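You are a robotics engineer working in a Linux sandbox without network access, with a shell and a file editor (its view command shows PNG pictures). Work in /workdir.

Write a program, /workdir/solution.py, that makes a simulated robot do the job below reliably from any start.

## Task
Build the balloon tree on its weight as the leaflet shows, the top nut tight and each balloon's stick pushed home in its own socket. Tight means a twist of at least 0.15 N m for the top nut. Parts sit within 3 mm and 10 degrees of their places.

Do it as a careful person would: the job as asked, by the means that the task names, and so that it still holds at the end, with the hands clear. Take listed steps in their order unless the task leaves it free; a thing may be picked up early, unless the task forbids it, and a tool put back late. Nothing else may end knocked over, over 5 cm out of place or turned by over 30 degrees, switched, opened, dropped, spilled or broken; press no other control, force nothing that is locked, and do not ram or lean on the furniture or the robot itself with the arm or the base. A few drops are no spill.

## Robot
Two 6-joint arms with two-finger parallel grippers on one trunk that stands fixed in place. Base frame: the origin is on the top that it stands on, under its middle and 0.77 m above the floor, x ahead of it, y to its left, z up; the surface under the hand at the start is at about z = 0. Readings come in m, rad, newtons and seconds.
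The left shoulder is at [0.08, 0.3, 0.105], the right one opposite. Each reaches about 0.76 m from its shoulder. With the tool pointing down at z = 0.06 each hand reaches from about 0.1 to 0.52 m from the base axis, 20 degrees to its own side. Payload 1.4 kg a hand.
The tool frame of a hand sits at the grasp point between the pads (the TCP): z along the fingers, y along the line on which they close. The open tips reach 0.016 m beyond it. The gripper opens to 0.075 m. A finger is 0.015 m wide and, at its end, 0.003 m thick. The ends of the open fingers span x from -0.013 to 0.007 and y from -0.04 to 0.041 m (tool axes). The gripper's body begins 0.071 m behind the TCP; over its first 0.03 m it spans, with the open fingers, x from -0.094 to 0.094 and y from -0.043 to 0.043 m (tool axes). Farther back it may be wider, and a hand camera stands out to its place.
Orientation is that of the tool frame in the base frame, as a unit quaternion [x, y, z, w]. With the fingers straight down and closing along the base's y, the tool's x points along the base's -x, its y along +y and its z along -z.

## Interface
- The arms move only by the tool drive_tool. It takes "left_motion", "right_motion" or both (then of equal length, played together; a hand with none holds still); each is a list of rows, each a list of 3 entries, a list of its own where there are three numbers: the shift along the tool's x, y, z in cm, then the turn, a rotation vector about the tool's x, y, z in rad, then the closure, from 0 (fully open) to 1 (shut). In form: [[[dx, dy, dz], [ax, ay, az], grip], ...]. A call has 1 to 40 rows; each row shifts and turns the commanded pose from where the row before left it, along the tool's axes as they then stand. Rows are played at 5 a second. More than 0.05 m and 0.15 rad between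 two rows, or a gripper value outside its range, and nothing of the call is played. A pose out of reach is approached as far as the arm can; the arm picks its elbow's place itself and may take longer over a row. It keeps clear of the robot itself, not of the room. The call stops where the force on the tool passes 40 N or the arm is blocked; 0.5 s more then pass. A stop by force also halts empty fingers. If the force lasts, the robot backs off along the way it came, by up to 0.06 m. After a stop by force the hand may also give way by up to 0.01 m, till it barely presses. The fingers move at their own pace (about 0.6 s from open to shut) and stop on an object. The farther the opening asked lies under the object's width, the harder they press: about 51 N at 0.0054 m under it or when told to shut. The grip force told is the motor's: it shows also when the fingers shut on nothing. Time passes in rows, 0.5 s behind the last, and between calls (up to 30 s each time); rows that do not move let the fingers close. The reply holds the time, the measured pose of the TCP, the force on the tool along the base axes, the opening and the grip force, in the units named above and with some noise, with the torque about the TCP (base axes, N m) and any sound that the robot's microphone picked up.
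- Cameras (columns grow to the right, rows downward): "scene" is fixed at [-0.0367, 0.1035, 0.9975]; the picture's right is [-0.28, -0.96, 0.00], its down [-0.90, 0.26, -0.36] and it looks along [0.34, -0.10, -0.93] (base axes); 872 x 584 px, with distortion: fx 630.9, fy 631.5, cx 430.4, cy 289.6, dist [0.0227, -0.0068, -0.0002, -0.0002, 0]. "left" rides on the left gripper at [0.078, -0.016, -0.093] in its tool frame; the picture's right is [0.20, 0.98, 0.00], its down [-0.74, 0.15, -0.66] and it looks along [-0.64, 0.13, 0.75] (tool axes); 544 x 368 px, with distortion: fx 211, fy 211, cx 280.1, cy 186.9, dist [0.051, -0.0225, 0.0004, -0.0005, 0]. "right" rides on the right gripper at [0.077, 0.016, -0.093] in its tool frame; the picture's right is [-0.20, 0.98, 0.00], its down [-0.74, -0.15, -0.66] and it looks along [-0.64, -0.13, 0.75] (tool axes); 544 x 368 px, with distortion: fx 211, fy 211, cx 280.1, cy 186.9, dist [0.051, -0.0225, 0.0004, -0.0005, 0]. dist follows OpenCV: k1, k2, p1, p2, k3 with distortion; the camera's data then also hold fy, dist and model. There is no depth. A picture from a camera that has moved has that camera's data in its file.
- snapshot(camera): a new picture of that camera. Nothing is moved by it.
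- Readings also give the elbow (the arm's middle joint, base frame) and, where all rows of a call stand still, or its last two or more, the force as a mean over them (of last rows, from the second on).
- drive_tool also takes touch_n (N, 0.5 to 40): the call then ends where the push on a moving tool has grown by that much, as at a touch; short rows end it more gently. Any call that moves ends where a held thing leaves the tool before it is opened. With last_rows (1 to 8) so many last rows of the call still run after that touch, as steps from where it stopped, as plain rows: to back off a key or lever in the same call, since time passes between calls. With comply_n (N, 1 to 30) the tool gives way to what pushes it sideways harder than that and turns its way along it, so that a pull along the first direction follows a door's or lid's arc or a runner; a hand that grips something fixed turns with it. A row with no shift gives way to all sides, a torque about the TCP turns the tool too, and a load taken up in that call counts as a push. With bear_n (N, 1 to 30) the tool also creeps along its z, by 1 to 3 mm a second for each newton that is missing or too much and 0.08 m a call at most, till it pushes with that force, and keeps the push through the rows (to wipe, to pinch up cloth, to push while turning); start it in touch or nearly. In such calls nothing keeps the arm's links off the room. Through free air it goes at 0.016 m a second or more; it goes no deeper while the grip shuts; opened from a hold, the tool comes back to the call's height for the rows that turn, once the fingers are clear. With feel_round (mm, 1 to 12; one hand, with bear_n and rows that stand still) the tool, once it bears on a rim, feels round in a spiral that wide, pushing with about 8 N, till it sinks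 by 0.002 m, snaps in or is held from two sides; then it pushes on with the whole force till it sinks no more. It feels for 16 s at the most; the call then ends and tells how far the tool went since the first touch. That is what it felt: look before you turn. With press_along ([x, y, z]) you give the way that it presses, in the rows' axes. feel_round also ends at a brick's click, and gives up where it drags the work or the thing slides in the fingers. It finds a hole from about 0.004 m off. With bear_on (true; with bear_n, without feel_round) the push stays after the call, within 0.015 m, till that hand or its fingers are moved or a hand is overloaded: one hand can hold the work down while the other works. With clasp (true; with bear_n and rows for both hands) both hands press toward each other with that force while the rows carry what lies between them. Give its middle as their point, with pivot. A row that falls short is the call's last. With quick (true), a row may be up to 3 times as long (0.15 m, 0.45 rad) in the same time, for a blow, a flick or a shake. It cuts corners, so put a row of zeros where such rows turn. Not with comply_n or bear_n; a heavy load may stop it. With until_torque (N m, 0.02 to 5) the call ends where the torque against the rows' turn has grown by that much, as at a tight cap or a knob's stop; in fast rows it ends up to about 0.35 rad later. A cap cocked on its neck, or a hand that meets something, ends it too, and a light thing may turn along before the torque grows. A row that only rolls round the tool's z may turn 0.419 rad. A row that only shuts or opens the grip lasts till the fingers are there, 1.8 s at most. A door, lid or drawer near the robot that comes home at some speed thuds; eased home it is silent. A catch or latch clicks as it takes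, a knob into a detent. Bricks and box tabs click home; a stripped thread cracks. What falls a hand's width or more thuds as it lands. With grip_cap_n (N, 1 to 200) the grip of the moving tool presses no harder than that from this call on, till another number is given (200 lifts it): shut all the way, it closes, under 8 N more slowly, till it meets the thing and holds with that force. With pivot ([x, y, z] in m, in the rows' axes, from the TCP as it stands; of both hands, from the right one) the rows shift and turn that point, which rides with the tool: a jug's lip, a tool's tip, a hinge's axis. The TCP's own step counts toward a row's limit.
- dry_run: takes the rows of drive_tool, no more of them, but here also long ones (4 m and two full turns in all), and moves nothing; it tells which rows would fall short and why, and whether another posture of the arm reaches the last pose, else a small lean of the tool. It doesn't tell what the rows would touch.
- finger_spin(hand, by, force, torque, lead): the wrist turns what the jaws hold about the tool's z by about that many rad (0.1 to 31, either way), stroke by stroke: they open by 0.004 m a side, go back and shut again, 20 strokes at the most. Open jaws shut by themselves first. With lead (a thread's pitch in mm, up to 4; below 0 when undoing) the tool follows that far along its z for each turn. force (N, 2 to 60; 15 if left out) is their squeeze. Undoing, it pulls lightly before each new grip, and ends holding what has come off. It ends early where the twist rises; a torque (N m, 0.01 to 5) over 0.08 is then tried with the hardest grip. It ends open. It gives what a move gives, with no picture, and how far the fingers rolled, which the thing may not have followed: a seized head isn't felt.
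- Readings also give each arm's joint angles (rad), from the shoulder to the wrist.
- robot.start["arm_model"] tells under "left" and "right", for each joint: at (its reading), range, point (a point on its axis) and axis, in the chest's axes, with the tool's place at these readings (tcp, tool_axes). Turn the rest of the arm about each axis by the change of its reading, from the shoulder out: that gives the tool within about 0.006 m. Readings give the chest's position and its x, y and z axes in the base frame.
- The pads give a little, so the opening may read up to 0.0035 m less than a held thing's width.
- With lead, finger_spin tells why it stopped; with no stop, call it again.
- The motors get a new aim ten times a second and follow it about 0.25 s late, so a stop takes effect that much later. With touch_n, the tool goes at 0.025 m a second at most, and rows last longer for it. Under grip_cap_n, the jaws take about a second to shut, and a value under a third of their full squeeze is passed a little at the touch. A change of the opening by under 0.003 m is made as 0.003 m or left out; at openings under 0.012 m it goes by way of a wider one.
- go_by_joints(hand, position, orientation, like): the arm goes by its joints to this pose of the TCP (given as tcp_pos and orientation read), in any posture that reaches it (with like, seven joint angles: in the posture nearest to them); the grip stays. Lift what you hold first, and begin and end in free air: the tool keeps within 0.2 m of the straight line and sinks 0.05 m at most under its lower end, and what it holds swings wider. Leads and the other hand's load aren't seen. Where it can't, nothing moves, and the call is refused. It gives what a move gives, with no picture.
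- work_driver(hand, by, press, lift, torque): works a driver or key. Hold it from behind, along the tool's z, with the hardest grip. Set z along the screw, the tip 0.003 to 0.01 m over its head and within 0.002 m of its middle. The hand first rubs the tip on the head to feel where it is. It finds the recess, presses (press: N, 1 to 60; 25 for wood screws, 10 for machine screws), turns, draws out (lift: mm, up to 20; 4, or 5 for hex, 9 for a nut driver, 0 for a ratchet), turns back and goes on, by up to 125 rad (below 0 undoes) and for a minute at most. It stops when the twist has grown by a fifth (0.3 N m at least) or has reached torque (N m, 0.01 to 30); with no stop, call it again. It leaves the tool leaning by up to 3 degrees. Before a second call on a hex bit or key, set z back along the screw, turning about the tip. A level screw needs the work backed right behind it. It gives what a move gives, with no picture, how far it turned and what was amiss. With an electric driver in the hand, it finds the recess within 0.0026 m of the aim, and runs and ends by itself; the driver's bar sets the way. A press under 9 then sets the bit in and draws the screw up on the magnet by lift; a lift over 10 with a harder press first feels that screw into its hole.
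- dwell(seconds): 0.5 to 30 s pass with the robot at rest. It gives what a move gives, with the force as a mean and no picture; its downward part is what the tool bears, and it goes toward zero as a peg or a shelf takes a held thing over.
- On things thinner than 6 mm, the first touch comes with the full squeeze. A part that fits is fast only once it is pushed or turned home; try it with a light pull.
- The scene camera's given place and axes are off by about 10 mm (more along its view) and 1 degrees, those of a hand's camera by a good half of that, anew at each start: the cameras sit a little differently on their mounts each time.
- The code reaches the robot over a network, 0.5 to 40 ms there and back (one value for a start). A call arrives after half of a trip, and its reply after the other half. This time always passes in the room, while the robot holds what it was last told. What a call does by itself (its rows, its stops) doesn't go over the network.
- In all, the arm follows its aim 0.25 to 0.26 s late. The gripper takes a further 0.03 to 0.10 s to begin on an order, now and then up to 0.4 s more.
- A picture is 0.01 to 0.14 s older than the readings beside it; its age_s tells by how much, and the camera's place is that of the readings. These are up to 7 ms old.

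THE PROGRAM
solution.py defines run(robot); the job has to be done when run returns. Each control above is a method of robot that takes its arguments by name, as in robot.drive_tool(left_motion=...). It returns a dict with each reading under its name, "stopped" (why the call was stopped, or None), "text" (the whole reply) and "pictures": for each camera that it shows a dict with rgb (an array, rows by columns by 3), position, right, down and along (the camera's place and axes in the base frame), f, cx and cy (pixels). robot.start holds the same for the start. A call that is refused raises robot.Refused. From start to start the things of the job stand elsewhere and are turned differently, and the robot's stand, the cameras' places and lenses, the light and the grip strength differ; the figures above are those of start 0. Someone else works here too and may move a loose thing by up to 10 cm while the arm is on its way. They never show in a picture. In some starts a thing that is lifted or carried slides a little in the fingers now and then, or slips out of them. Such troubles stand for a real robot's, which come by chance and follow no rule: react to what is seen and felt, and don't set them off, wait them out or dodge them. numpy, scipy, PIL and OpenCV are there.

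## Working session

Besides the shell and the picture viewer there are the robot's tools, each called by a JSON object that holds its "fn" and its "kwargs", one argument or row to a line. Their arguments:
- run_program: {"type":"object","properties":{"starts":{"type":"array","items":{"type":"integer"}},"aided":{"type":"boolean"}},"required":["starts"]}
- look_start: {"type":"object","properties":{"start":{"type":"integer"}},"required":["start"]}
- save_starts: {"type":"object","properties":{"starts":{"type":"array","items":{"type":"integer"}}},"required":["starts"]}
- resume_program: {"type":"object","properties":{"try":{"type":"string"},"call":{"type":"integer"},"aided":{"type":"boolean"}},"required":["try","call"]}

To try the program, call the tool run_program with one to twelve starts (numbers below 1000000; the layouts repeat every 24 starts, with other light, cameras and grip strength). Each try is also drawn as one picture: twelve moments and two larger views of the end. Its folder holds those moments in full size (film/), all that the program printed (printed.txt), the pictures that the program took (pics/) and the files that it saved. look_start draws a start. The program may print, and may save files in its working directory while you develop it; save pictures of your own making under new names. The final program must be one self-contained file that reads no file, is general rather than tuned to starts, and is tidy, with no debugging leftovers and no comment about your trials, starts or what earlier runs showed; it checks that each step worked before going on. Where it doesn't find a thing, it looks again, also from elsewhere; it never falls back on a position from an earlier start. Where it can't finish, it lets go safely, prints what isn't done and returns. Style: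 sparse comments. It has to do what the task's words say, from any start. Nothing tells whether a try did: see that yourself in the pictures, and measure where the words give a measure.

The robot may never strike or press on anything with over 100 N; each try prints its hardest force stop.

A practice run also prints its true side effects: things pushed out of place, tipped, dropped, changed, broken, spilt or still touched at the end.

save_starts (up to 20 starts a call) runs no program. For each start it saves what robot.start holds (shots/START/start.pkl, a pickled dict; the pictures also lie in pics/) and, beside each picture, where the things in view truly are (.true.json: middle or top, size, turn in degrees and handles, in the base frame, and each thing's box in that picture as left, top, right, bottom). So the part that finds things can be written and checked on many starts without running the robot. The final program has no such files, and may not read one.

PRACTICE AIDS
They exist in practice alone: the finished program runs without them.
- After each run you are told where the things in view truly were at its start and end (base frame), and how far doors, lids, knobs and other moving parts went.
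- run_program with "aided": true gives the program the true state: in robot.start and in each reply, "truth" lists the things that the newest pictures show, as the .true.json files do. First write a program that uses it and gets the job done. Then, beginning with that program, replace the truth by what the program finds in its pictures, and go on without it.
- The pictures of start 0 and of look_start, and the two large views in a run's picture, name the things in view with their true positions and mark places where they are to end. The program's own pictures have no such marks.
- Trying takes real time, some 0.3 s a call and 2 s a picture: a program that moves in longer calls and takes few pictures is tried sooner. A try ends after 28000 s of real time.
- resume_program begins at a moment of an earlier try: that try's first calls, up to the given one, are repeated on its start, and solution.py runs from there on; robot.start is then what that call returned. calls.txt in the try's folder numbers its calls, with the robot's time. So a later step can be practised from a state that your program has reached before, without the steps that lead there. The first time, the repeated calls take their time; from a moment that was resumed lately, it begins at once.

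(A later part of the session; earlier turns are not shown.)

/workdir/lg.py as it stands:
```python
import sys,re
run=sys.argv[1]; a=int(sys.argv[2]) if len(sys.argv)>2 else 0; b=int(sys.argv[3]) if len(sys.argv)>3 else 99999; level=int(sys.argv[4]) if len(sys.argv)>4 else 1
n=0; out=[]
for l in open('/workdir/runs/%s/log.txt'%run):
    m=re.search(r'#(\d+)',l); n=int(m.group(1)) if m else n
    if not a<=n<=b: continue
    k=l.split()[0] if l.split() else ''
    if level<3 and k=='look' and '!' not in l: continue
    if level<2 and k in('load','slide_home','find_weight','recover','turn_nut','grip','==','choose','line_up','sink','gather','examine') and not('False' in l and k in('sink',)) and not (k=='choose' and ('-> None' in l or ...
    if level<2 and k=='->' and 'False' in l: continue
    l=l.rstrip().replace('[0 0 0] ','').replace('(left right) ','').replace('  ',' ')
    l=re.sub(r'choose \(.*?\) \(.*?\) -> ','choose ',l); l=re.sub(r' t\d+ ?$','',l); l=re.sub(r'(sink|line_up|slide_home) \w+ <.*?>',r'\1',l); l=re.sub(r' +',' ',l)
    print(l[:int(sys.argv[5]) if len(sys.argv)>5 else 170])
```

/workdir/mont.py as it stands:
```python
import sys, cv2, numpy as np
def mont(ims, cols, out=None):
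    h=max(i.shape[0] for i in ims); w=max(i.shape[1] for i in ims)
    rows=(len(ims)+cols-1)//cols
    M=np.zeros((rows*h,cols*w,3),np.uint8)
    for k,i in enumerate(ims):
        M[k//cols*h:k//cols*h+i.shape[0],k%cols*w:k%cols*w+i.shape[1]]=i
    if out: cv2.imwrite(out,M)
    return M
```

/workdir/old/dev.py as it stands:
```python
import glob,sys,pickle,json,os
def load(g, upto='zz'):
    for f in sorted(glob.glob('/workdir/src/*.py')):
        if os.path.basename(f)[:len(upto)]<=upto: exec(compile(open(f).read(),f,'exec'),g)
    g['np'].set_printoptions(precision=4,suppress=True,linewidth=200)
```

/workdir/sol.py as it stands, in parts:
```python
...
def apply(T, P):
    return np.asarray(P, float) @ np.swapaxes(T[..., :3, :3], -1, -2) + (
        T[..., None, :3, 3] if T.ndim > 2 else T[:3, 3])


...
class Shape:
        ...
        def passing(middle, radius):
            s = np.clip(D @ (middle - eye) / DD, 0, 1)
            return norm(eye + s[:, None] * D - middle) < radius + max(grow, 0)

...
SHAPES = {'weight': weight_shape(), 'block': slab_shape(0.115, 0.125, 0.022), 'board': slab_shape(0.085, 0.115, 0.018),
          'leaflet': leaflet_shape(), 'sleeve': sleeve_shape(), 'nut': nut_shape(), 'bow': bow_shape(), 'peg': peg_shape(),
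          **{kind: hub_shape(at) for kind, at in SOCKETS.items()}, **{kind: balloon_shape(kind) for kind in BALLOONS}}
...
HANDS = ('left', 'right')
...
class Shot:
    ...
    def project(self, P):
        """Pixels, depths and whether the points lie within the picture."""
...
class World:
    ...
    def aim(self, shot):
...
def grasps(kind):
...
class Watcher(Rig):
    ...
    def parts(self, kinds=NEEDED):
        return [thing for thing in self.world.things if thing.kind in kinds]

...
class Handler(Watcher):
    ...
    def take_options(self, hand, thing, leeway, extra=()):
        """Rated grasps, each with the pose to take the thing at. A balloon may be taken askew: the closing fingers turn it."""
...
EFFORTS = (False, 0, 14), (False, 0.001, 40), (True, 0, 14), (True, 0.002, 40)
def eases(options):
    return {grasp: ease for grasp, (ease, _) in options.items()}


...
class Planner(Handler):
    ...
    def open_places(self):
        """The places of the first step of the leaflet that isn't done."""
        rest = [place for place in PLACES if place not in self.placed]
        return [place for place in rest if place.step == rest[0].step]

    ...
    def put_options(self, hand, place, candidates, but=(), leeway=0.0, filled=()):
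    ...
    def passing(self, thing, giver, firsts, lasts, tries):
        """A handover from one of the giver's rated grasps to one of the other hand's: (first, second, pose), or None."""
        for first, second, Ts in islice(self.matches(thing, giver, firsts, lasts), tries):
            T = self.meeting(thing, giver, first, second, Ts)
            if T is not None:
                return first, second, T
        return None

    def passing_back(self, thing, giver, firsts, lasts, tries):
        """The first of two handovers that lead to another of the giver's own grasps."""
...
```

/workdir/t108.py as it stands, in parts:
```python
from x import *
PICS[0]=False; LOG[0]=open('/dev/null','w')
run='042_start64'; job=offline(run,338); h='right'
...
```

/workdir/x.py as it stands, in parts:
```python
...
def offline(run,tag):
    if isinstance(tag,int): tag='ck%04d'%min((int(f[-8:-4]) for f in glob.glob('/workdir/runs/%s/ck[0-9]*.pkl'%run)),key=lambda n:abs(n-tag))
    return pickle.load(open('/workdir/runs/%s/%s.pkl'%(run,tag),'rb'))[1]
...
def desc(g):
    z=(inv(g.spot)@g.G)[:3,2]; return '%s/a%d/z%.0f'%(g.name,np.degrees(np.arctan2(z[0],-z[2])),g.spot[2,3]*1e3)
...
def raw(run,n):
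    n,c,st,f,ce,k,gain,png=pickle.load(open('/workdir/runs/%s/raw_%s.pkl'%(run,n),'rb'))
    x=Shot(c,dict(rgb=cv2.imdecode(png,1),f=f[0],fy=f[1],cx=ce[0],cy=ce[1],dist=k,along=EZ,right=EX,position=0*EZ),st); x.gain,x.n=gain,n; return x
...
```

```bash
cd /workdir && export OMP_NUM_THREADS=1 && cat > t111.py <<'E'
from x import *
from mont import mont
run,a=sys.argv[1],int(sys.argv[2]); job=offline(run,99999); ims=[]
ks=sorted([f.split('raw_')[1][:-4] for f in glob.glob('runs/%s/raw_*s.pkl'%run)],key=lambda k:int(k[:-1]))
for k in [k for k in ks if int(k[:-1])>a][:int(sys.argv[3])]:
    s=raw(run,k); job.world.aim(s); uv=s.project(apply(job.weight.T,[[0,0,.15]]))[0][0].astype(int)
    im=cv2.resize(s.rgb[uv[1]-85:uv[1]+85,uv[0]-85:uv[0]+85,::-1],(310,310),interpolation=cv2.INTER_CUBIC); cv2.putText(im,k,(3,14),0,.5,(0,255,255)); ims.append(im)
cv2.imwrite('v/a.png',np.vstack([np.hstack((ims+[0*ims[0]]*5)[i:i+5]) for i in range(0,len(ims),5)]))
E
python t111.py 044_start109 740 15; python lg.py 044_start109 1040 1110 2 200 | grep -v "look #" | head -40
```

```text
== ck #1045 t1531 cpu 156 wall 1673
examine teal #1046
 gather (. . .) {'teal': 1} False -> teal[210 520 12]/t87/1.62 missing {} #1052
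== ck #1053 t1545 cpu 157 wall 1694
choose None effort #1054 t1545 cpu3
choose None spin effort #1054 t1545 cpu4
take left teal stick/a84/z41 [210 520 12] 200 #1054
 grip left teal stick/a84/z41 (left) 200 -> gap4.6 F[2 0 4] #1062
load teal moved [ 1.8 -0.3 1.3 0.1 -0.9 -0.6] gap4.6 F[ 0 1 -4]
fetched block 49/0.47 board 0/0.00
set_down left ((. [288 19 0]) (. [41 -1 0])) #1065
== ck #1071 t1576 cpu 166 wall 1748
examine teal #1072
 gather (. . .) {'teal': 1} False -> teal[316 484 12]/t87/1.65 missing {} #1078
== ck #1079 t1590 cpu 167 wall 1768
choose None effort #1080
choose None spin effort #1080 t1590 cpu4
take left teal stick/a84/z41 [316 484 12] 200 #1080
 grip left teal stick/a84/z41 (left) 200 -> gap4.6 F[5 1 0] #1088
load teal moved [-2.3 -0.3 -0.5 -0. 2. -0.3] gap4.6 F[-1 0 -4]
fetched block 45/0.57 board 0/0.00
set_down left ((. [288 19 0]) (. [38 -1 0])) #1091
== ck #1097 t1619 cpu 175 wall 1814
examine teal #1098
 gather (. . .) {'teal': 1} False -> teal[153 534 12]/t87/1.58 missing {} #1104
== ck #1105 t1632 cpu 177 wall 1834
choose None effort #1106
choose None spin effort #1106 t1632 cpu4
take left teal stick/a-95/z41 [153 534 12] 200 #1106
```

View /workdir/v/a.png

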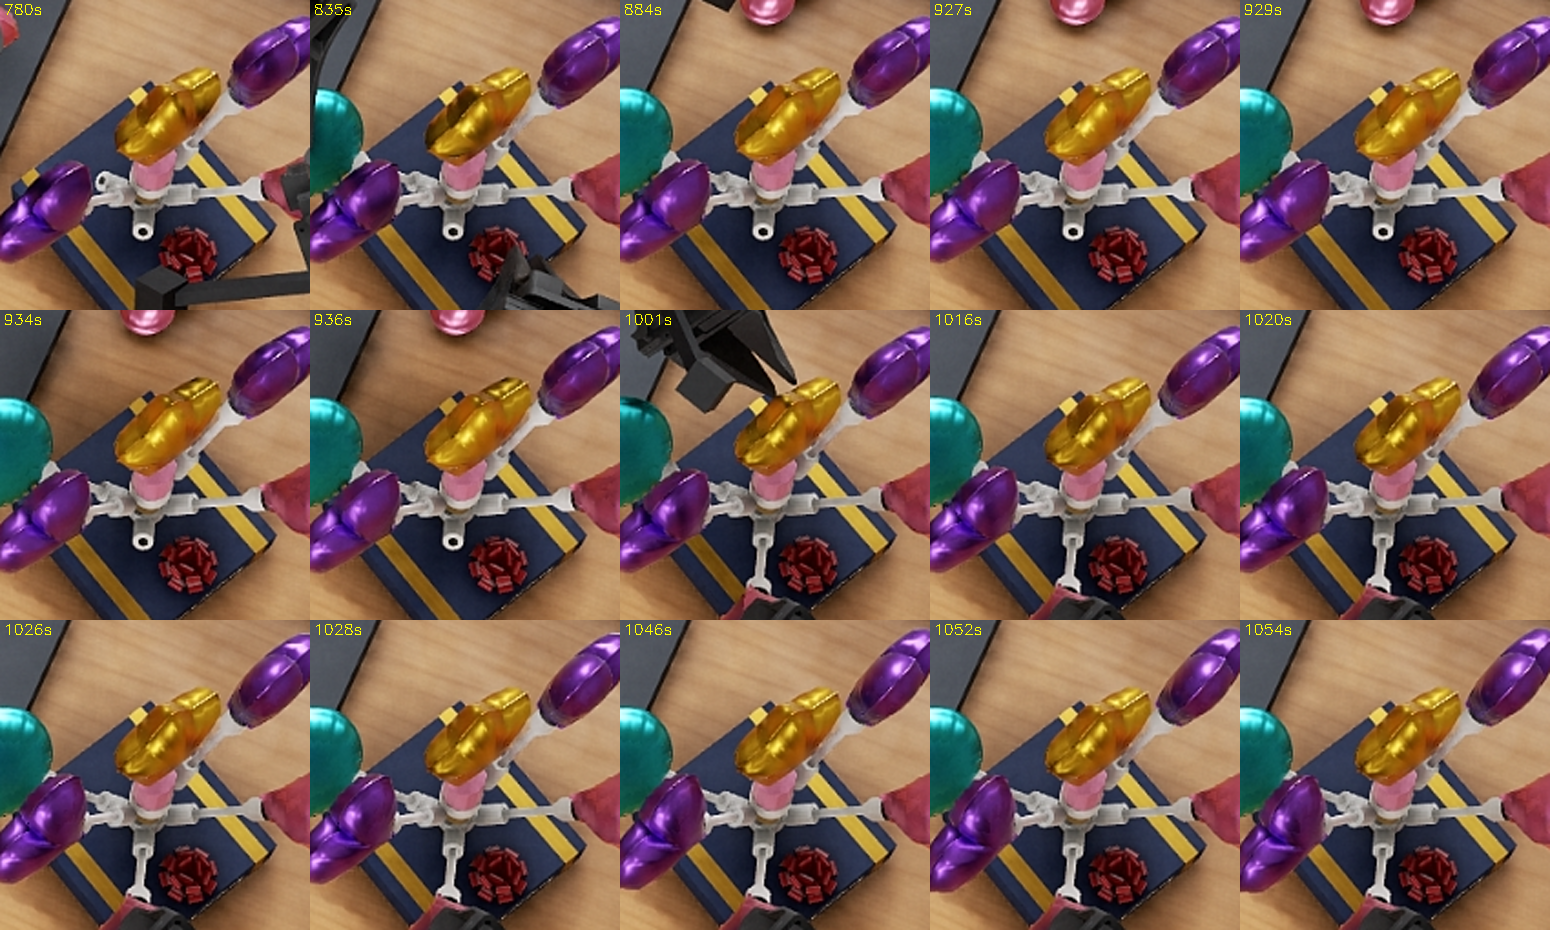

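```bash
cd /workdir && export OMP_NUM_THREADS=1 && cat > t112.py <<'E'
from x import *
PICS[0]=False; LOG[0]=open('/dev/null','w')
for n in (1027,1053,1079,1105,1131,1157,1183):
    job=offline('044_start109',n)
    for t in job.world.things: t.shape=SHAPES[t.kind]
    place=job.open_places()[0]; t=[t for t in job.parts(['teal']) if t.parent is None][0]; row=[]
    for job.any_spin,job.leeway,job.tries in EFFORTS:
        tk={h:job.take_options(h,t,job.leeway) for h in HANDS}; en={h:job.put_options(h,place,grasps('teal'),(t,)) for h in HANDS}
        row.append('take %d/%d put %d/%d'%(*map(len,tk.values()),*map(len,en.values())))
    print(n,' | '.join(row))
print([desc(g) for g in en['left']],[desc(g) for g in en['right']],[desc(g) for g in tk['left']])
E
python t112.py; python lg.py 044_start109 1182 1245 1 220 | grep -E "choose|hand_over|take|put"
```

```text
1027 take 0/0 put 4/0 | take 0/0 put 4/0 | take 0/0 put 4/0 | take 0/0 put 4/0
1053 take 57/0 put 4/0 | take 171/0 put 4/0 | take 57/0 put 4/0 | take 243/0 put 4/0
1079 take 45/0 put 4/0 | take 128/0 put 4/0 | take 45/0 put 4/0 | take 176/0 put 4/0
1105 take 52/0 put 4/0 | take 169/0 put 4/0 | take 52/0 put 4/0 | take 226/0 put 4/0
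1131 take 58/0 put 4/0 | take 209/0 put 4/0 | take 58/0 put 4/0 | take 254/0 put 4/0
1157 take 34/0 put 4/0 | take 121/0 put 4/0 | take 34/0 put 4/0 | take 180/0 put 4/0
1183 take 2/0 put 4/0 | take 67/0 put 4/0 | take 2/0 put 4/0 | take 133/0 put 4/0
['body/a84/z103', 'body/a72/z103', 'body/a59/z103', 'body/a48/z103'] [] ['stick/a119/z32', 'stick/a108/z32', 'stick/a96/z32', 'stick/a84/z32', 'stick/a72/z32', 'stick/a-59/z32', 'stick/a-72/z32', 'stick/a-84/z32', 'stick/a-95/z32', 'stick/a-107/z32', 'stick/a-119/z32', 'stick/a-119/z32', 'stick/a119/z32', 'stick/a108/z32', 'stick/a96/z32', 'stick/a84/z32', 'stick/a72/z32', 'stick/a-59/z32', 'stick/a-72/z32', 'stick/a-84/z32', 'stick/a-95/z32', 'stick/a-108/z32', 'stick/a-119/z32', 'stick/a108/z32', 'stick/a96/z32', 'stick/a84/z32', 'stick/a72/z32', 'stick/a-72/z32', 'stick/a-84/z32', 'stick/a-95/z32', 'stick/a-108/z32', 'stick/a131/z41', 'stick/a119/z41', 'stick/a108/z41', 'stick/a96/z41', 'stick/a84/z41', 'stick/a84/z41', 'stick/a-59/z41', 'stick/a-72/z41', 'stick/a-84/z41', 'stick/a-84/z41', 'stick/a-95/z41', 'stick/a-95/z41', 'stick/a-107/z41', 'stick/a-107/z41', 'stick/a-119/z41', 'stick/a-119/z41', 'stick/a119/z41', 'stick/a108/z41', 'stick/a96/z41', 'stick/a84/z41', 'stick/a72/z41', 'stick/a-59/z41', 'stick/a-72/z41', 'stick/a-84/z41', 'stick/a-84/z41', 'stick/a-95/z41', 'stick/a-95/z41', 'stick/a-108/z41', 'stick/a-108/z41', 'stick/a-119/z41', 'stick/a-119/z41', 'stick/a119/z41', 'stick/a108/z41', 'stick/a96/z41', 'stick/a84/z41', 'stick/a-72/z41', 'stick/a-84/z41', 'stick/a-95/z41', 'stick/a-108/z41', 'stick/a131/z32', 'stick/a119/z32', 'stick/a108/z32', 'stick/a96/z32', 'stick/a84/z32', 'stick/a72/z32', 'stick/a-72/z32', 'stick/a-84/z32', 'stick/a-95/z32', 'stick/a-107/z32', 'stick/a-119/z32', 'stick/a119/z32', 'stick/a108/z32',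 'stick/a96/z32', 'stick/a84/z32', 'stick/a72/z32', 'stick/a-72/z32', 'stick/a-84/z32', 'stick/a-95/z32', 'stick/a-108/z32', 'stick/a-119/z32', 'stick/a84/z32', 'stick/a-84/z32', 'stick/a-95/z32', 'stick/a-108/z32', 'stick/a131/z41', 'stick/a119/z41', 'stick/a108/z41', 'stick/a96/z41', 'stick/a84/z41', 'stick/a-72/z41', 'stick/a-84/z41', 'stick/a-95/z41', 'stick/a-107/z41', 'stick/a-107/z41', 'stick/a-119/z41', 'stick/a-119/z41', 'stick/a119/z41', 'stick/a108/z41', 'stick/a96/z41', 'stick/a84/z41', 'stick/a-72/z41', 'stick/a-84/z41', 'stick/a-95/z41', 'stick/a-108/z41', 'stick/a-119/z41', 'stick/a-119/z41', 'stick/a96/z41', 'stick/a-84/z41', 'stick/a-95/z41', 'stick/a-108/z41', 'stick/a-47/z32', 'stick/a-59/z32', 'stick/a-47/z32', 'stick/a-59/z32', 'stick/a72/z32', 'stick/a-47/z41', 'stick/a-59/z41', 'stick/a72/z41', 'stick/a-47/z41', 'stick/a-59/z41', 'stick/a84/z41', 'stick/a-72/z41']
take left teal stick/a-84/z41 [338 539 3] 200 #1184
hand_over left stick/a168/z12 [431 -85 239] #1196
hand_over right body/a48/z103 [ 430 -133 200] #1217
put left <right teal balloon> #1239
```

```bash
cd /workdir && export OMP_NUM_THREADS=1 && cat > t113.py <<'E'
from x import *
PICS[0]=False; LOG[0]=open('/dev/null','w')
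job=offline('044_start109',1079)
for t in job.world.things: t.shape=SHAPES[t.kind]
place=job.open_places()[0]; t=[t for t in job.parts(['teal']) if t.parent is None][0]
job.any_spin,job.leeway,job.tries=EFFORTS[1]
firsts=eases(job.take_options('left',t,job.leeway)); lasts=eases(job.put_options('left',place,grasps('teal'),(t,)))
print(len(grasps('teal')),len(firsts),len(lasts))
from collections import Counter
t0=time.time(); A=[g for g in grasps('teal') if job.passing(t,'right',{g:0},lasts,2)]; print(len(A),time.time()-t0,Counter(desc(g).split('/')[0]+desc(g).split('/')[2] for g in A))
t0=time.time(); B=[g for g in A if job.passing(t,'left',firsts,{g:0},2)]; print(len(B),time.time()-t0,Counter(desc(g) for g in B))
for k in range(6):
    t0=time.time(); r=job.passing(t,'left',firsts,{g:0 for g in A},40); print(r and (desc(r[0]),desc(r[1])),'%.1f'%(time.time()-t0))
for k in range(4):
    t0=time.time(); job.proven={}; r=job.passing_back(t,'left',firsts,lasts,40); print('old',r and (desc(r[0]),desc(r[1])),'%.1f'%(time.time()-t0))
E
python t113.py
```

```text
789 128 4
635 23.7592351436615 Counter({'stickz32': 269, 'stickz41': 250, 'stickz22': 60, 'stickz12': 56})
55 57.63805627822876 Counter({'stick/a156/z12': 3, 'stick/a144/z12': 3, 'stick/a119/z12': 3, 'stick/a96/z12': 3, 'stick/a-72/z12': 3, 'stick/a-131/z12': 3, 'stick/a-144/z12': 3, 'stick/a-156/z12': 3, 'stick/a179/z22': 3, 'stick/a168/z22': 3, 'stick/a156/z22': 3, 'stick/a179/z12': 2, 'stick/a131/z12': 2, 'stick/a-84/z12': 2, 'stick/a-119/z12': 2, 'stick/a-168/z12': 2, 'stick/a-95/z12': 2, 'stick/a-108/z12': 2, 'stick/a144/z22': 2, 'stick/a131/z22': 2, 'stick/a-59/z12': 1, 'stick/a168/z12': 1, 'stick/a108/z12': 1, 'stick/a-168/z22': 1})
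('stick/a84/z41', 'stick/a168/z12') 0.5
('stick/a96/z41', 'stick/a179/z12') 0.5
('stick/a96/z41', 'stick/a144/z12') 0.5
('stick/a96/z41', 'stick/a179/z12') 0.5
('stick/a96/z41', 'stick/a156/z12') 0.5
('stick/a96/z41', 'stick/a-168/z12') 0.5
old None 1.4
old None 1.5
old None 1.5
old None 1.5
```

```bash
cd /workdir && ls && wc -l src/*.py && cat dev.py && cat ed.py && cat t113.py
```

```text
__pycache__
armarm.pkl
armarm2.pkl
bench
bows.pkl
cams.pkl
colours.pkl
dev.py
dim.json
e1.py
e2.py
ed.py
exp0.py
exp1.py
exp2.py
exp3.py
exp4.py
exp5.py
fr.pkl
lagdata.pkl
lg.py
mont.py
nutfaces.pkl
o0.txt
o1.txt
o2.txt
off.py
old
pics
rt0.pkl
rt1.pkl
runs
s1.txt
s2.txt
shots
sim.py
simall.sh
simlog
sol.py
solution.py
src
src_bak_0910
src_bak_1020
src_bak_1130
start0
t100.py
t101.py
t102.py
t103.py
t104.py
t105.py
t105_0.pkl
t105_19.pkl
t106.py
t107.py
t108.py
t109.py
t110.py
t111.py
t112.py
t113.py
t13.py
t15.py
t20.py
t21.py
t22.py
t23.py
t24.py
t25.py
t26.py
t27.py
t28.py
t29.py
t30.py
t31.py
t32.py
t33.py
t34.py
t35.py
t36.py
t37.py
t38.py
t39.py
t40.py
t41.py
t42.py
t43.py
t44.py
t45.py
t46.py
t47.py
t48.py
t49.py
t50.py
t51.py
t52.py
t53.py
t54.py
t55.py
t56.py
t57.py
t58.py
t59.py
t60.py
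t61.py
t62.py
t63.py
t64.py
t65.py
t66.py
t67.py
t70.py
t71.py
t72.py
t73.py
t74.py
t75.py
t76.py
t77.py
t78.py
t79.py
t80.py
t81.py
t82.py
t83.py
t84.py
t85.py
t86.py
t87.py
t88.py
t90.py
t91.py
t92.py
t93.py
t94.py
t95.py
t96.py
t97.py
t98.py
t99.py
truth.py
v
vw.py
wpose.pkl
x.py
   177 src/a_geom.py
    44 src/b0_paint.py
   149 src/b1_shape.py
   158 src/c_models.py
   165 src/d_sight.py
   223 src/e_world.py
   400 src/f_find.py
   175 src/g_room.py
   260 src/h_arms.py
   182 src/i_plan.py
   245 src/j_watch.py
   269 src/k_job.py
   201 src/l_plan.py
   371 src/m_build.py
    12 src/n_run.py
  3031 total
import glob,sys,pickle,json,os,copyreg,importlib
def source():
    return ''.join(open(f).read() for f in sorted(glob.glob('/workdir/src/*.py')))
def build():
    s=source()
    if not os.path.exists('/workdir/sol.py') or open('/workdir/sol.py').read()!=s:
        tmp='/workdir/sol.%d.tmp'%os.getpid(); open(tmp,'w').write(s); os.replace(tmp,'/workdir/sol.py')
build()
import sol
sol.np.set_printoptions(precision=4,suppress=True,linewidth=200)
NAMED={**sol.SHAPES,'FINGER':sol.FINGER,'PALM':sol.PALM,**{'L%d'%k:s for k,s in enumerate(sol.LINKS)}}
def named(k): return NAMED[k]
def _red(s):
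    for k,v in NAMED.items():
        if v is s: return named,(k,)
    return object.__reduce_ex__(s,2)
copyreg.pickle(sol.Shape,_red)
def place_no(k): return sol.PLACES[k]
copyreg.pickle(sol.Place,lambda p:(place_no,(sol.PLACES.index(p),)))
def load(g,upto=None): g.update({k:v for k,v in vars(sol).items() if not k.startswith('__')})
STD=('tcp_pos','orientation','ft_force','wrist_torque','finger_gap','grip_force','joint angles','elbow','mean force','chest','joints allow')
def odd(text): return [l for l in text.split('\n') if l.strip() and not l.startswith('t:') and not any(k in l.split(':')[0] for k in STD)]
class Rec:
    """Wraps the robot and logs every call."""
    def __init__(s,robot,n=0): s.robot,s.start,s.Refused,s.log,s.n,s.truth=robot,robot.start,robot.Refused,[],n,robot.start.get('truth')
    def __getattr__(s,name):
        if name.startswith('__'): raise AttributeError(name)
        def call(**kw):
            try: r=getattr(s.robot,name)(**kw)
            except s.Refused as e: print('  REFUSED after #%d %s: %s %s'%(s.n,name,e,[round(v,2) for v in kw.get('like',[])])); raise
            s.n+=1
            s.log.append((name,kw,{k:v for k,v in r.items() if k!='pictures'})); s.truth=r.get('truth') or s.truth
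            if name not in('snapshot','dry_run') and (odd(r['text']) or r.get('stopped')): print('  #%d %s: %s | %s'%(s.n,name,r.get('stopped'),' / '.join(odd(r['text']))[:400]))
            return r
        return call
def sub(f,a,b):
    s=open('/workdir/src/'+f.replace('.py','')+'.py').read(); assert s.count(a)==1,(f,a,s.count(a)); open('/workdir/src/'+f.replace('.py','')+'.py','w').write(s.replace(a,b))
def between(f,a,b,new):
    s=open('/workdir/src/'+f.replace('.py','')+'.py').read(); assert s.count(a)==1,(f,a,s.count(a)); i=s.index(a); j=s.index(b,i+1) if b else len(s); open('/workdir/src/'+f.replace('.py','')+'.py','w').write(s[:i]+new+s[j:])
from x import *
PICS[0]=False; LOG[0]=open('/dev/null','w')
job=offline('044_start109',1079)
for t in job.world.things: t.shape=SHAPES[t.kind]
place=job.open_places()[0]; t=[t for t in job.parts(['teal']) if t.parent is None][0]
job.any_spin,job.leeway,job.tries=EFFORTS[1]
firsts=eases(job.take_options('left',t,job.leeway)); lasts=eases(job.put_options('left',place,grasps('teal'),(t,)))
print(len(grasps('teal')),len(firsts),len(lasts))
from collections import Counter
t0=time.time(); A=[g for g in grasps('teal') if job.passing(t,'right',{g:0},lasts,2)]; print(len(A),time.time()-t0,Counter(desc(g).split('/')[0]+desc(g).split('/')[2] for g in A))
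t0=time.time(); B=[g for g in A if job.passing(t,'left',firsts,{g:0},2)]; print(len(B),time.time()-t0,Counter(desc(g) for g in B))
for k in range(6):
    t0=time.time(); r=job.passing(t,'left',firsts,{g:0 for g in A},40); print(r and (desc(r[0]),desc(r[1])),'%.1f'%(time.time()-t0))
for k in range(4):
    t0=time.time(); job.proven={}; r=job.passing_back(t,'left',firsts,lasts,40); print('old',r and (desc(r[0]),desc(r[1])),'%.1f'%(time.time()-t0))
```

```bash
cd /workdir && cat src/l_plan.py
```

```text
# ---------------------------------------------------------------- deciding what to do next

NUT_GRIP = 0.145
EFFORTS = (False, 0, 14), (False, 0.001, 40), (True, 0, 14), (True, 0.002, 40)


def eases(options):
    return {grasp: ease for grasp, (ease, _) in options.items()}


def over_nut(hand, W, rolls, tilt=0.0):
    """Tool poses that hold the nut from above, rolled clockwise by these angles."""
    spot = apply(W, [[0, 0, NUT_GRIP]])
    outward = heading(spot - BASE * [1, -1 if hand == 'left' else 1, 1])
    return pose(rz(outward) @ ry(PI - tilt) @ rz(rolls), spot)


def footprint_room(Ws, bodies):
    edge = np.linspace(-1, 1, 9)
    P = np.vstack([brick(0.065 * xs, 0.07 * ys, (0.008, 0.03)) for xs, ys in ((edge, edge[::8]), (edge[::8], edge), (edge[2::4], edge[2::4]))])
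    return clearance_of(apply(Ws, P), 0, bodies, False)


def tree_bodies(W, filled):
    return [(SHAPES['weight'], W)] + [(shape, W @ T) for shape, T in (place.body for place in filled)]


class Planner(Handler):

    def __init__(self, robot):
        super().__init__(robot)
        self.placed, self.crowding, self.proven = {}, {}, {}
        self.any_spin, self.leeway, self.tries = EFFORTS[0]

    def open_places(self):
        """The places of the first step of the leaflet that isn't done."""
        rest = [place for place in PLACES if place not in self.placed]
        return [place for place in rest if place.step == rest[0].step]

    def site(self, place):
        """Where a place truly is."""
        if place.host in self.placed:
            return self.where(self.placed[place.host]) @ inv(place.host.T) @ place.T
        return self.weight.T @ place.T

    def put_options(self, hand, place, candidates, but=(), leeway=0.0, filled=()):
        room = self.room(hand, (OTHER[hand], *but), laden=False)
        room.bodies += [(SHAPES[other.kind], self.site(other)) for other in filled]
        poses = self.site(place) @ symmetries(place.kind, self.any_spin and place.kind in SUNK)
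        leeway += self.leeway
        if place.kind in BALLOONS:
            others = [(t.shape, self.where(t)) for t in self.parts(BALLOONS) if t not in but and t.parent not in HANDS] + FIXTURES
            P = shape_beads(SHAPES[place.kind])[:, :3]
            poses = poses[np.all([clearance_of(apply(raised(poses, up), P), 0, others) > need - leeway
                                  for up, need in ((0, 0.001), (place.depth + HOVER, 0.006))], 0)]
        return rated(room, poses, candidates, place.putting, leeway) if len(poses) and candidates else {}

    def passing(self, thing, giver, firsts, lasts, tries):
        """A handover from one of the giver's rated grasps to one of the other hand's: (first, second, pose), or None."""
        for first, second, Ts in islice(self.matches(thing, giver, firsts, lasts), tries):
            T = self.meeting(thing, giver, first, second, Ts)
            if T is not None:
                return first, second, T
        return None

    def passing_back(self, thing, giver, firsts, lasts, tries):
        """The first of two handovers that lead to another of the giver's own grasps."""
        between = {**{grasp: grasp.merit for grasp in grasps(thing.kind)}, **self.proven.get(thing.kind, {})}
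        for first, second, Ts in islice(self.matches(thing, giver, firsts, between), 4 * tries):
            if self.passing(thing, OTHER[giver], {second: 0}, lasts, 2):
                T = self.meeting(thing, giver, first, second, Ts)
                if T is not None:
                    self.proven.setdefault(thing.kind, {})[second] = 1
                    return first, second, T
        return None

    def way(self, place, thing, starts, hops, ends):
        """How to get to the place from one of each hand's rated grasps by so many handovers: (worth, hand, grasp, handover)."""
        if hops == 0:
            leeway = 0.003 if thing.parent else 0
            return [(starts[hand][grasp] + ease, hand, grasp, None) for hand in starts
                    for grasp, ease in eases(self.put_options(hand, place, list(starts[hand]), (thing,), leeway)).items()]
        if hops == 1:
            ends[place, thing] = {hand: eases(self.put_options(hand, place, grasps(thing.kind), (thing,))) for hand in HANDS}
        found = {}
        for hand in starts:
            lasts = ends[place, thing][OTHER[hand] if hops == 1 else hand]
            found[hand] = lasts and (self.passing if hops == 1 else self.passing_back)(thing, hand, starts[hand], lasts, self.tries)
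        return [(starts[hand][plan[0]], hand, plan[0], plan[1:]) for hand, plan in found.items() if plan]

    def by_urgency(self, places):
        """The places in groups; those that their neighbours would close in come first."""
        if len(places) < 2 or places[0].kind not in BALLOONS:
            return [places]
        key = tuple(places)
        if key not in self.crowding:
            loose = [thing for thing in self.parts({place.kind for place in places}) if thing.parent is not self.weight]
            self.crowding = {key: {place: sum(max(ease - grasp.merit, 0) for hand in HANDS for grasp, ease in eases(self.put_options(
                hand, place, grasps(place.kind), loose, filled=[other for other in places if other is not place])).items())
                for place in places}}
        room = self.crowding[key]
        return [[place] for place in sorted(places, key=room.get) if room[place] < 2.5] + [[place for place in places if room[place] >= 2.5]]

    def choose(self, places, things, efforts):
        """The next thing to move: (place, thing, hand, grasp, pose to take it at, handover), or None."""
        self.any_spin, self.leeway, self.tries = EFFORTS[0]
        groups = self.by_urgency(places)
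        for self.any_spin, self.leeway, self.tries in efforts:
            options = {thing: {thing.parent: {self.holding(thing.parent): (0, None)}} if thing.parent else
                       {hand: self.take_options(hand, thing, self.leeway) for hand in HANDS} for thing in things}
            starts = {thing: {hand: eases(own) for hand, own in options[thing].items() if own} for thing in things}
            for group in groups:
                ends = {}
                for hops in range(3):
                    plans = [(*plan, place, thing) for place in group for thing in things if thing.kind == place.kind and starts[thing]
                             for plan in self.way(place, thing, starts[thing], hops, ends)]
                    if plans:
                        _, hand, grasp, handover, place, thing = max(plans, key=lambda plan: plan[0])
                        return place, thing, hand, grasp, options[thing][hand][grasp][1], handover
        return None

    def in_the_way(self, places, things):
        """A loose part that keeps the hands from the things, and how to take it: (part, hand, grasp, pose), or None."""
        middles = np.array([apply(self.where(thing), thing.shape.middle) for thing in things])
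        near = sorted((t for t in self.parts() if t.parent is None and t not in things),
                      key=lambda t: norm(apply(t.T, t.shape.middle) - middles).min())[:5]
        for self.ignored in [[t] for t in near] + [near[:n] for n in range(2, len(near) + 1)]:
            helps, parts, self.ignored = self.choose(places, things, EFFORTS[1:2]), self.ignored, []
            found = helps and self.any_take(parts[::-1], 0.001)
            if found:
                return found
        return None

    def any_take(self, parts, leeway):
        """The first of the parts that a hand can take, and how, or None."""
        for part in parts:
            options = [(ease - abs(grasp.G[2, 2]), hand, grasp, T) for hand in HANDS
                       for grasp, (ease, T) in self.take_options(hand, part, leeway).items()]
            if options:
                return part, *max(options, key=lambda option: option[0])[1:]
        return None

    def putting_ease(self, place, filled, pairs, W):
        """How well a hand gets to the place, by one of these ways, if the weight stands at W."""
        gone = self.parts({other.kind for other in PLACES if other.step <= place.step})
        bodies, found = tree_bodies(W, filled) + self.bodies((*HANDS, *self.tree(), *gone)), [0, 0]
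        for width in {grasp.width for grasp, _ in pairs}:
            group = [pair for pair in pairs if pair[0].width == width]
            stages = place.putting(W @ np.array([T for _, T in group]), np.array([grasp.G for grasp, _ in group]), group[0][0])
            for hand in HANDS:
                found += list(ease_of(Room(hand, self.world, bodies, WIDE), stages))
        return np.mean(sorted(found)[-2:])

    def taking_ease(self, thing, W):
        """How well a hand gets to a loose part when its turn comes, if the weight stands at W."""
        step = max(place.step for place in PLACES if place.kind == thing.kind)
        tree = tree_bodies(W, [place for place in PLACES if place.step < step + (thing.kind in BALLOONS)])
        self.ignored = self.tree() + self.parts()
        options = [ease for hand in HANDS for ease in eases(self.take_options(hand, thing, 0.001, tree)).values()]
        self.ignored = []
        return min(len(options), 8) / 8

    def best_stand(self):
        """Where the weight should stand so that the arms reach all places, and all loose parts."""
        W = self.weight.T
        grid = brick(np.arange(0.18, 0.33, 0.02), np.arange(-0.1, 0.11, 0.02), np.arange(24) * PI / 12)
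        around = self.bodies((*HANDS, *self.tree()))
        Ws = pose(rz(grid[:, 2]), grid * [1, 1, 0])
        Ws = np.concatenate([[W], Ws[footprint_room(Ws, around + FIXTURES) > 0.012]])
        rooms = {hand: Room(hand, self.world, [], WIDE) for hand in HANDS}
        nut = np.max([rooms[hand].solve(over_nut(hand, Ws, np.array([-1.5, 0, 1.5])))[1].min(1) for hand in HANDS], 0)
        turn = np.abs(wrap(heading(Ws[:, :3, 0]) - heading(W[:3, 0])))
        worth = 4 * np.minimum(nut - 0.06, 0) - 0.06 * turn - 0.2 * norm(Ws[:, :3, 3] - W[:3, 3])
        near = [t for t in self.parts() if t.parent is None and t.T[2, 2] < 0.95 and abs(t.T[1, 3]) < 0.25]
        rough, cases = worth.copy(), []
        for thing in near:
            rough -= 4 * np.maximum(0.2 - norm(Ws[:, :2, 3] - thing.T[:2, 3]), 0)
        for k, place in enumerate(PLACES[::-1]):
            earlier = [other for other in PLACES if other.step < place.step]
            mates = [other for other in PLACES if other.step == place.step and other is not place]
            variants = ((earlier + mates, 0), (earlier, 0.5))[:1 + (place.step > 6)]
            cases.append([(place, filled, place.access(filled), toll) for filled, toll in variants])
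            alive, gain = np.argsort(-rough)[:max(900 >> k // 2, 120)], -1
            for _, _, pairs, toll in filter(lambda case: case[2], cases[-1]):
                tools = np.array([[raised(T, up) @ grasp.G for up in (0, place.depth + HOVER)] for grasp, T in pairs])
                margins = np.hstack([room.solve(Ws[alive, None, None] @ tools)[1].min(2) for room in rooms.values()])
                gain = np.maximum(gain, np.clip(np.sort(margins, 1)[:, -4:].mean(1) - 0.1, -0.2, 0.2) * (1 - toll) - 0.05 * toll)
            rough[np.setdiff1d(np.arange(len(Ws)), alive)] = -99
            rough[alive] += gain + 3 * np.minimum(gain - 0.05, 0)
        best = []
        for k in [0, *np.argsort(-rough)[:120]]:
            room = footprint_room(np.array([blend(W, Ws[k], s) for s in np.linspace(0, 1, 12)]), around)
            fresh = all(differ('weight', Ws[k], Ws[other], 0.025, 0.3) for _, other, _ in best)
            if len(best) < 12 and fresh and room.min() > min(room[0] - 0.002, 0.008):
                each = [max(self.putting_ease(*case[:3], Ws[k]) * (1 - case[3]) for case in variants) for variants in cases]
                takes = sum(0.5 * np.sqrt(self.taking_ease(thing, Ws[k])) for thing in near)
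                best.append((worth[k] + min(each) + np.mean(each) + takes + 0.05 * (k == 0), k, each))
        self.debug = best, Ws, nut
        return Ws[max(best)[1]]
```

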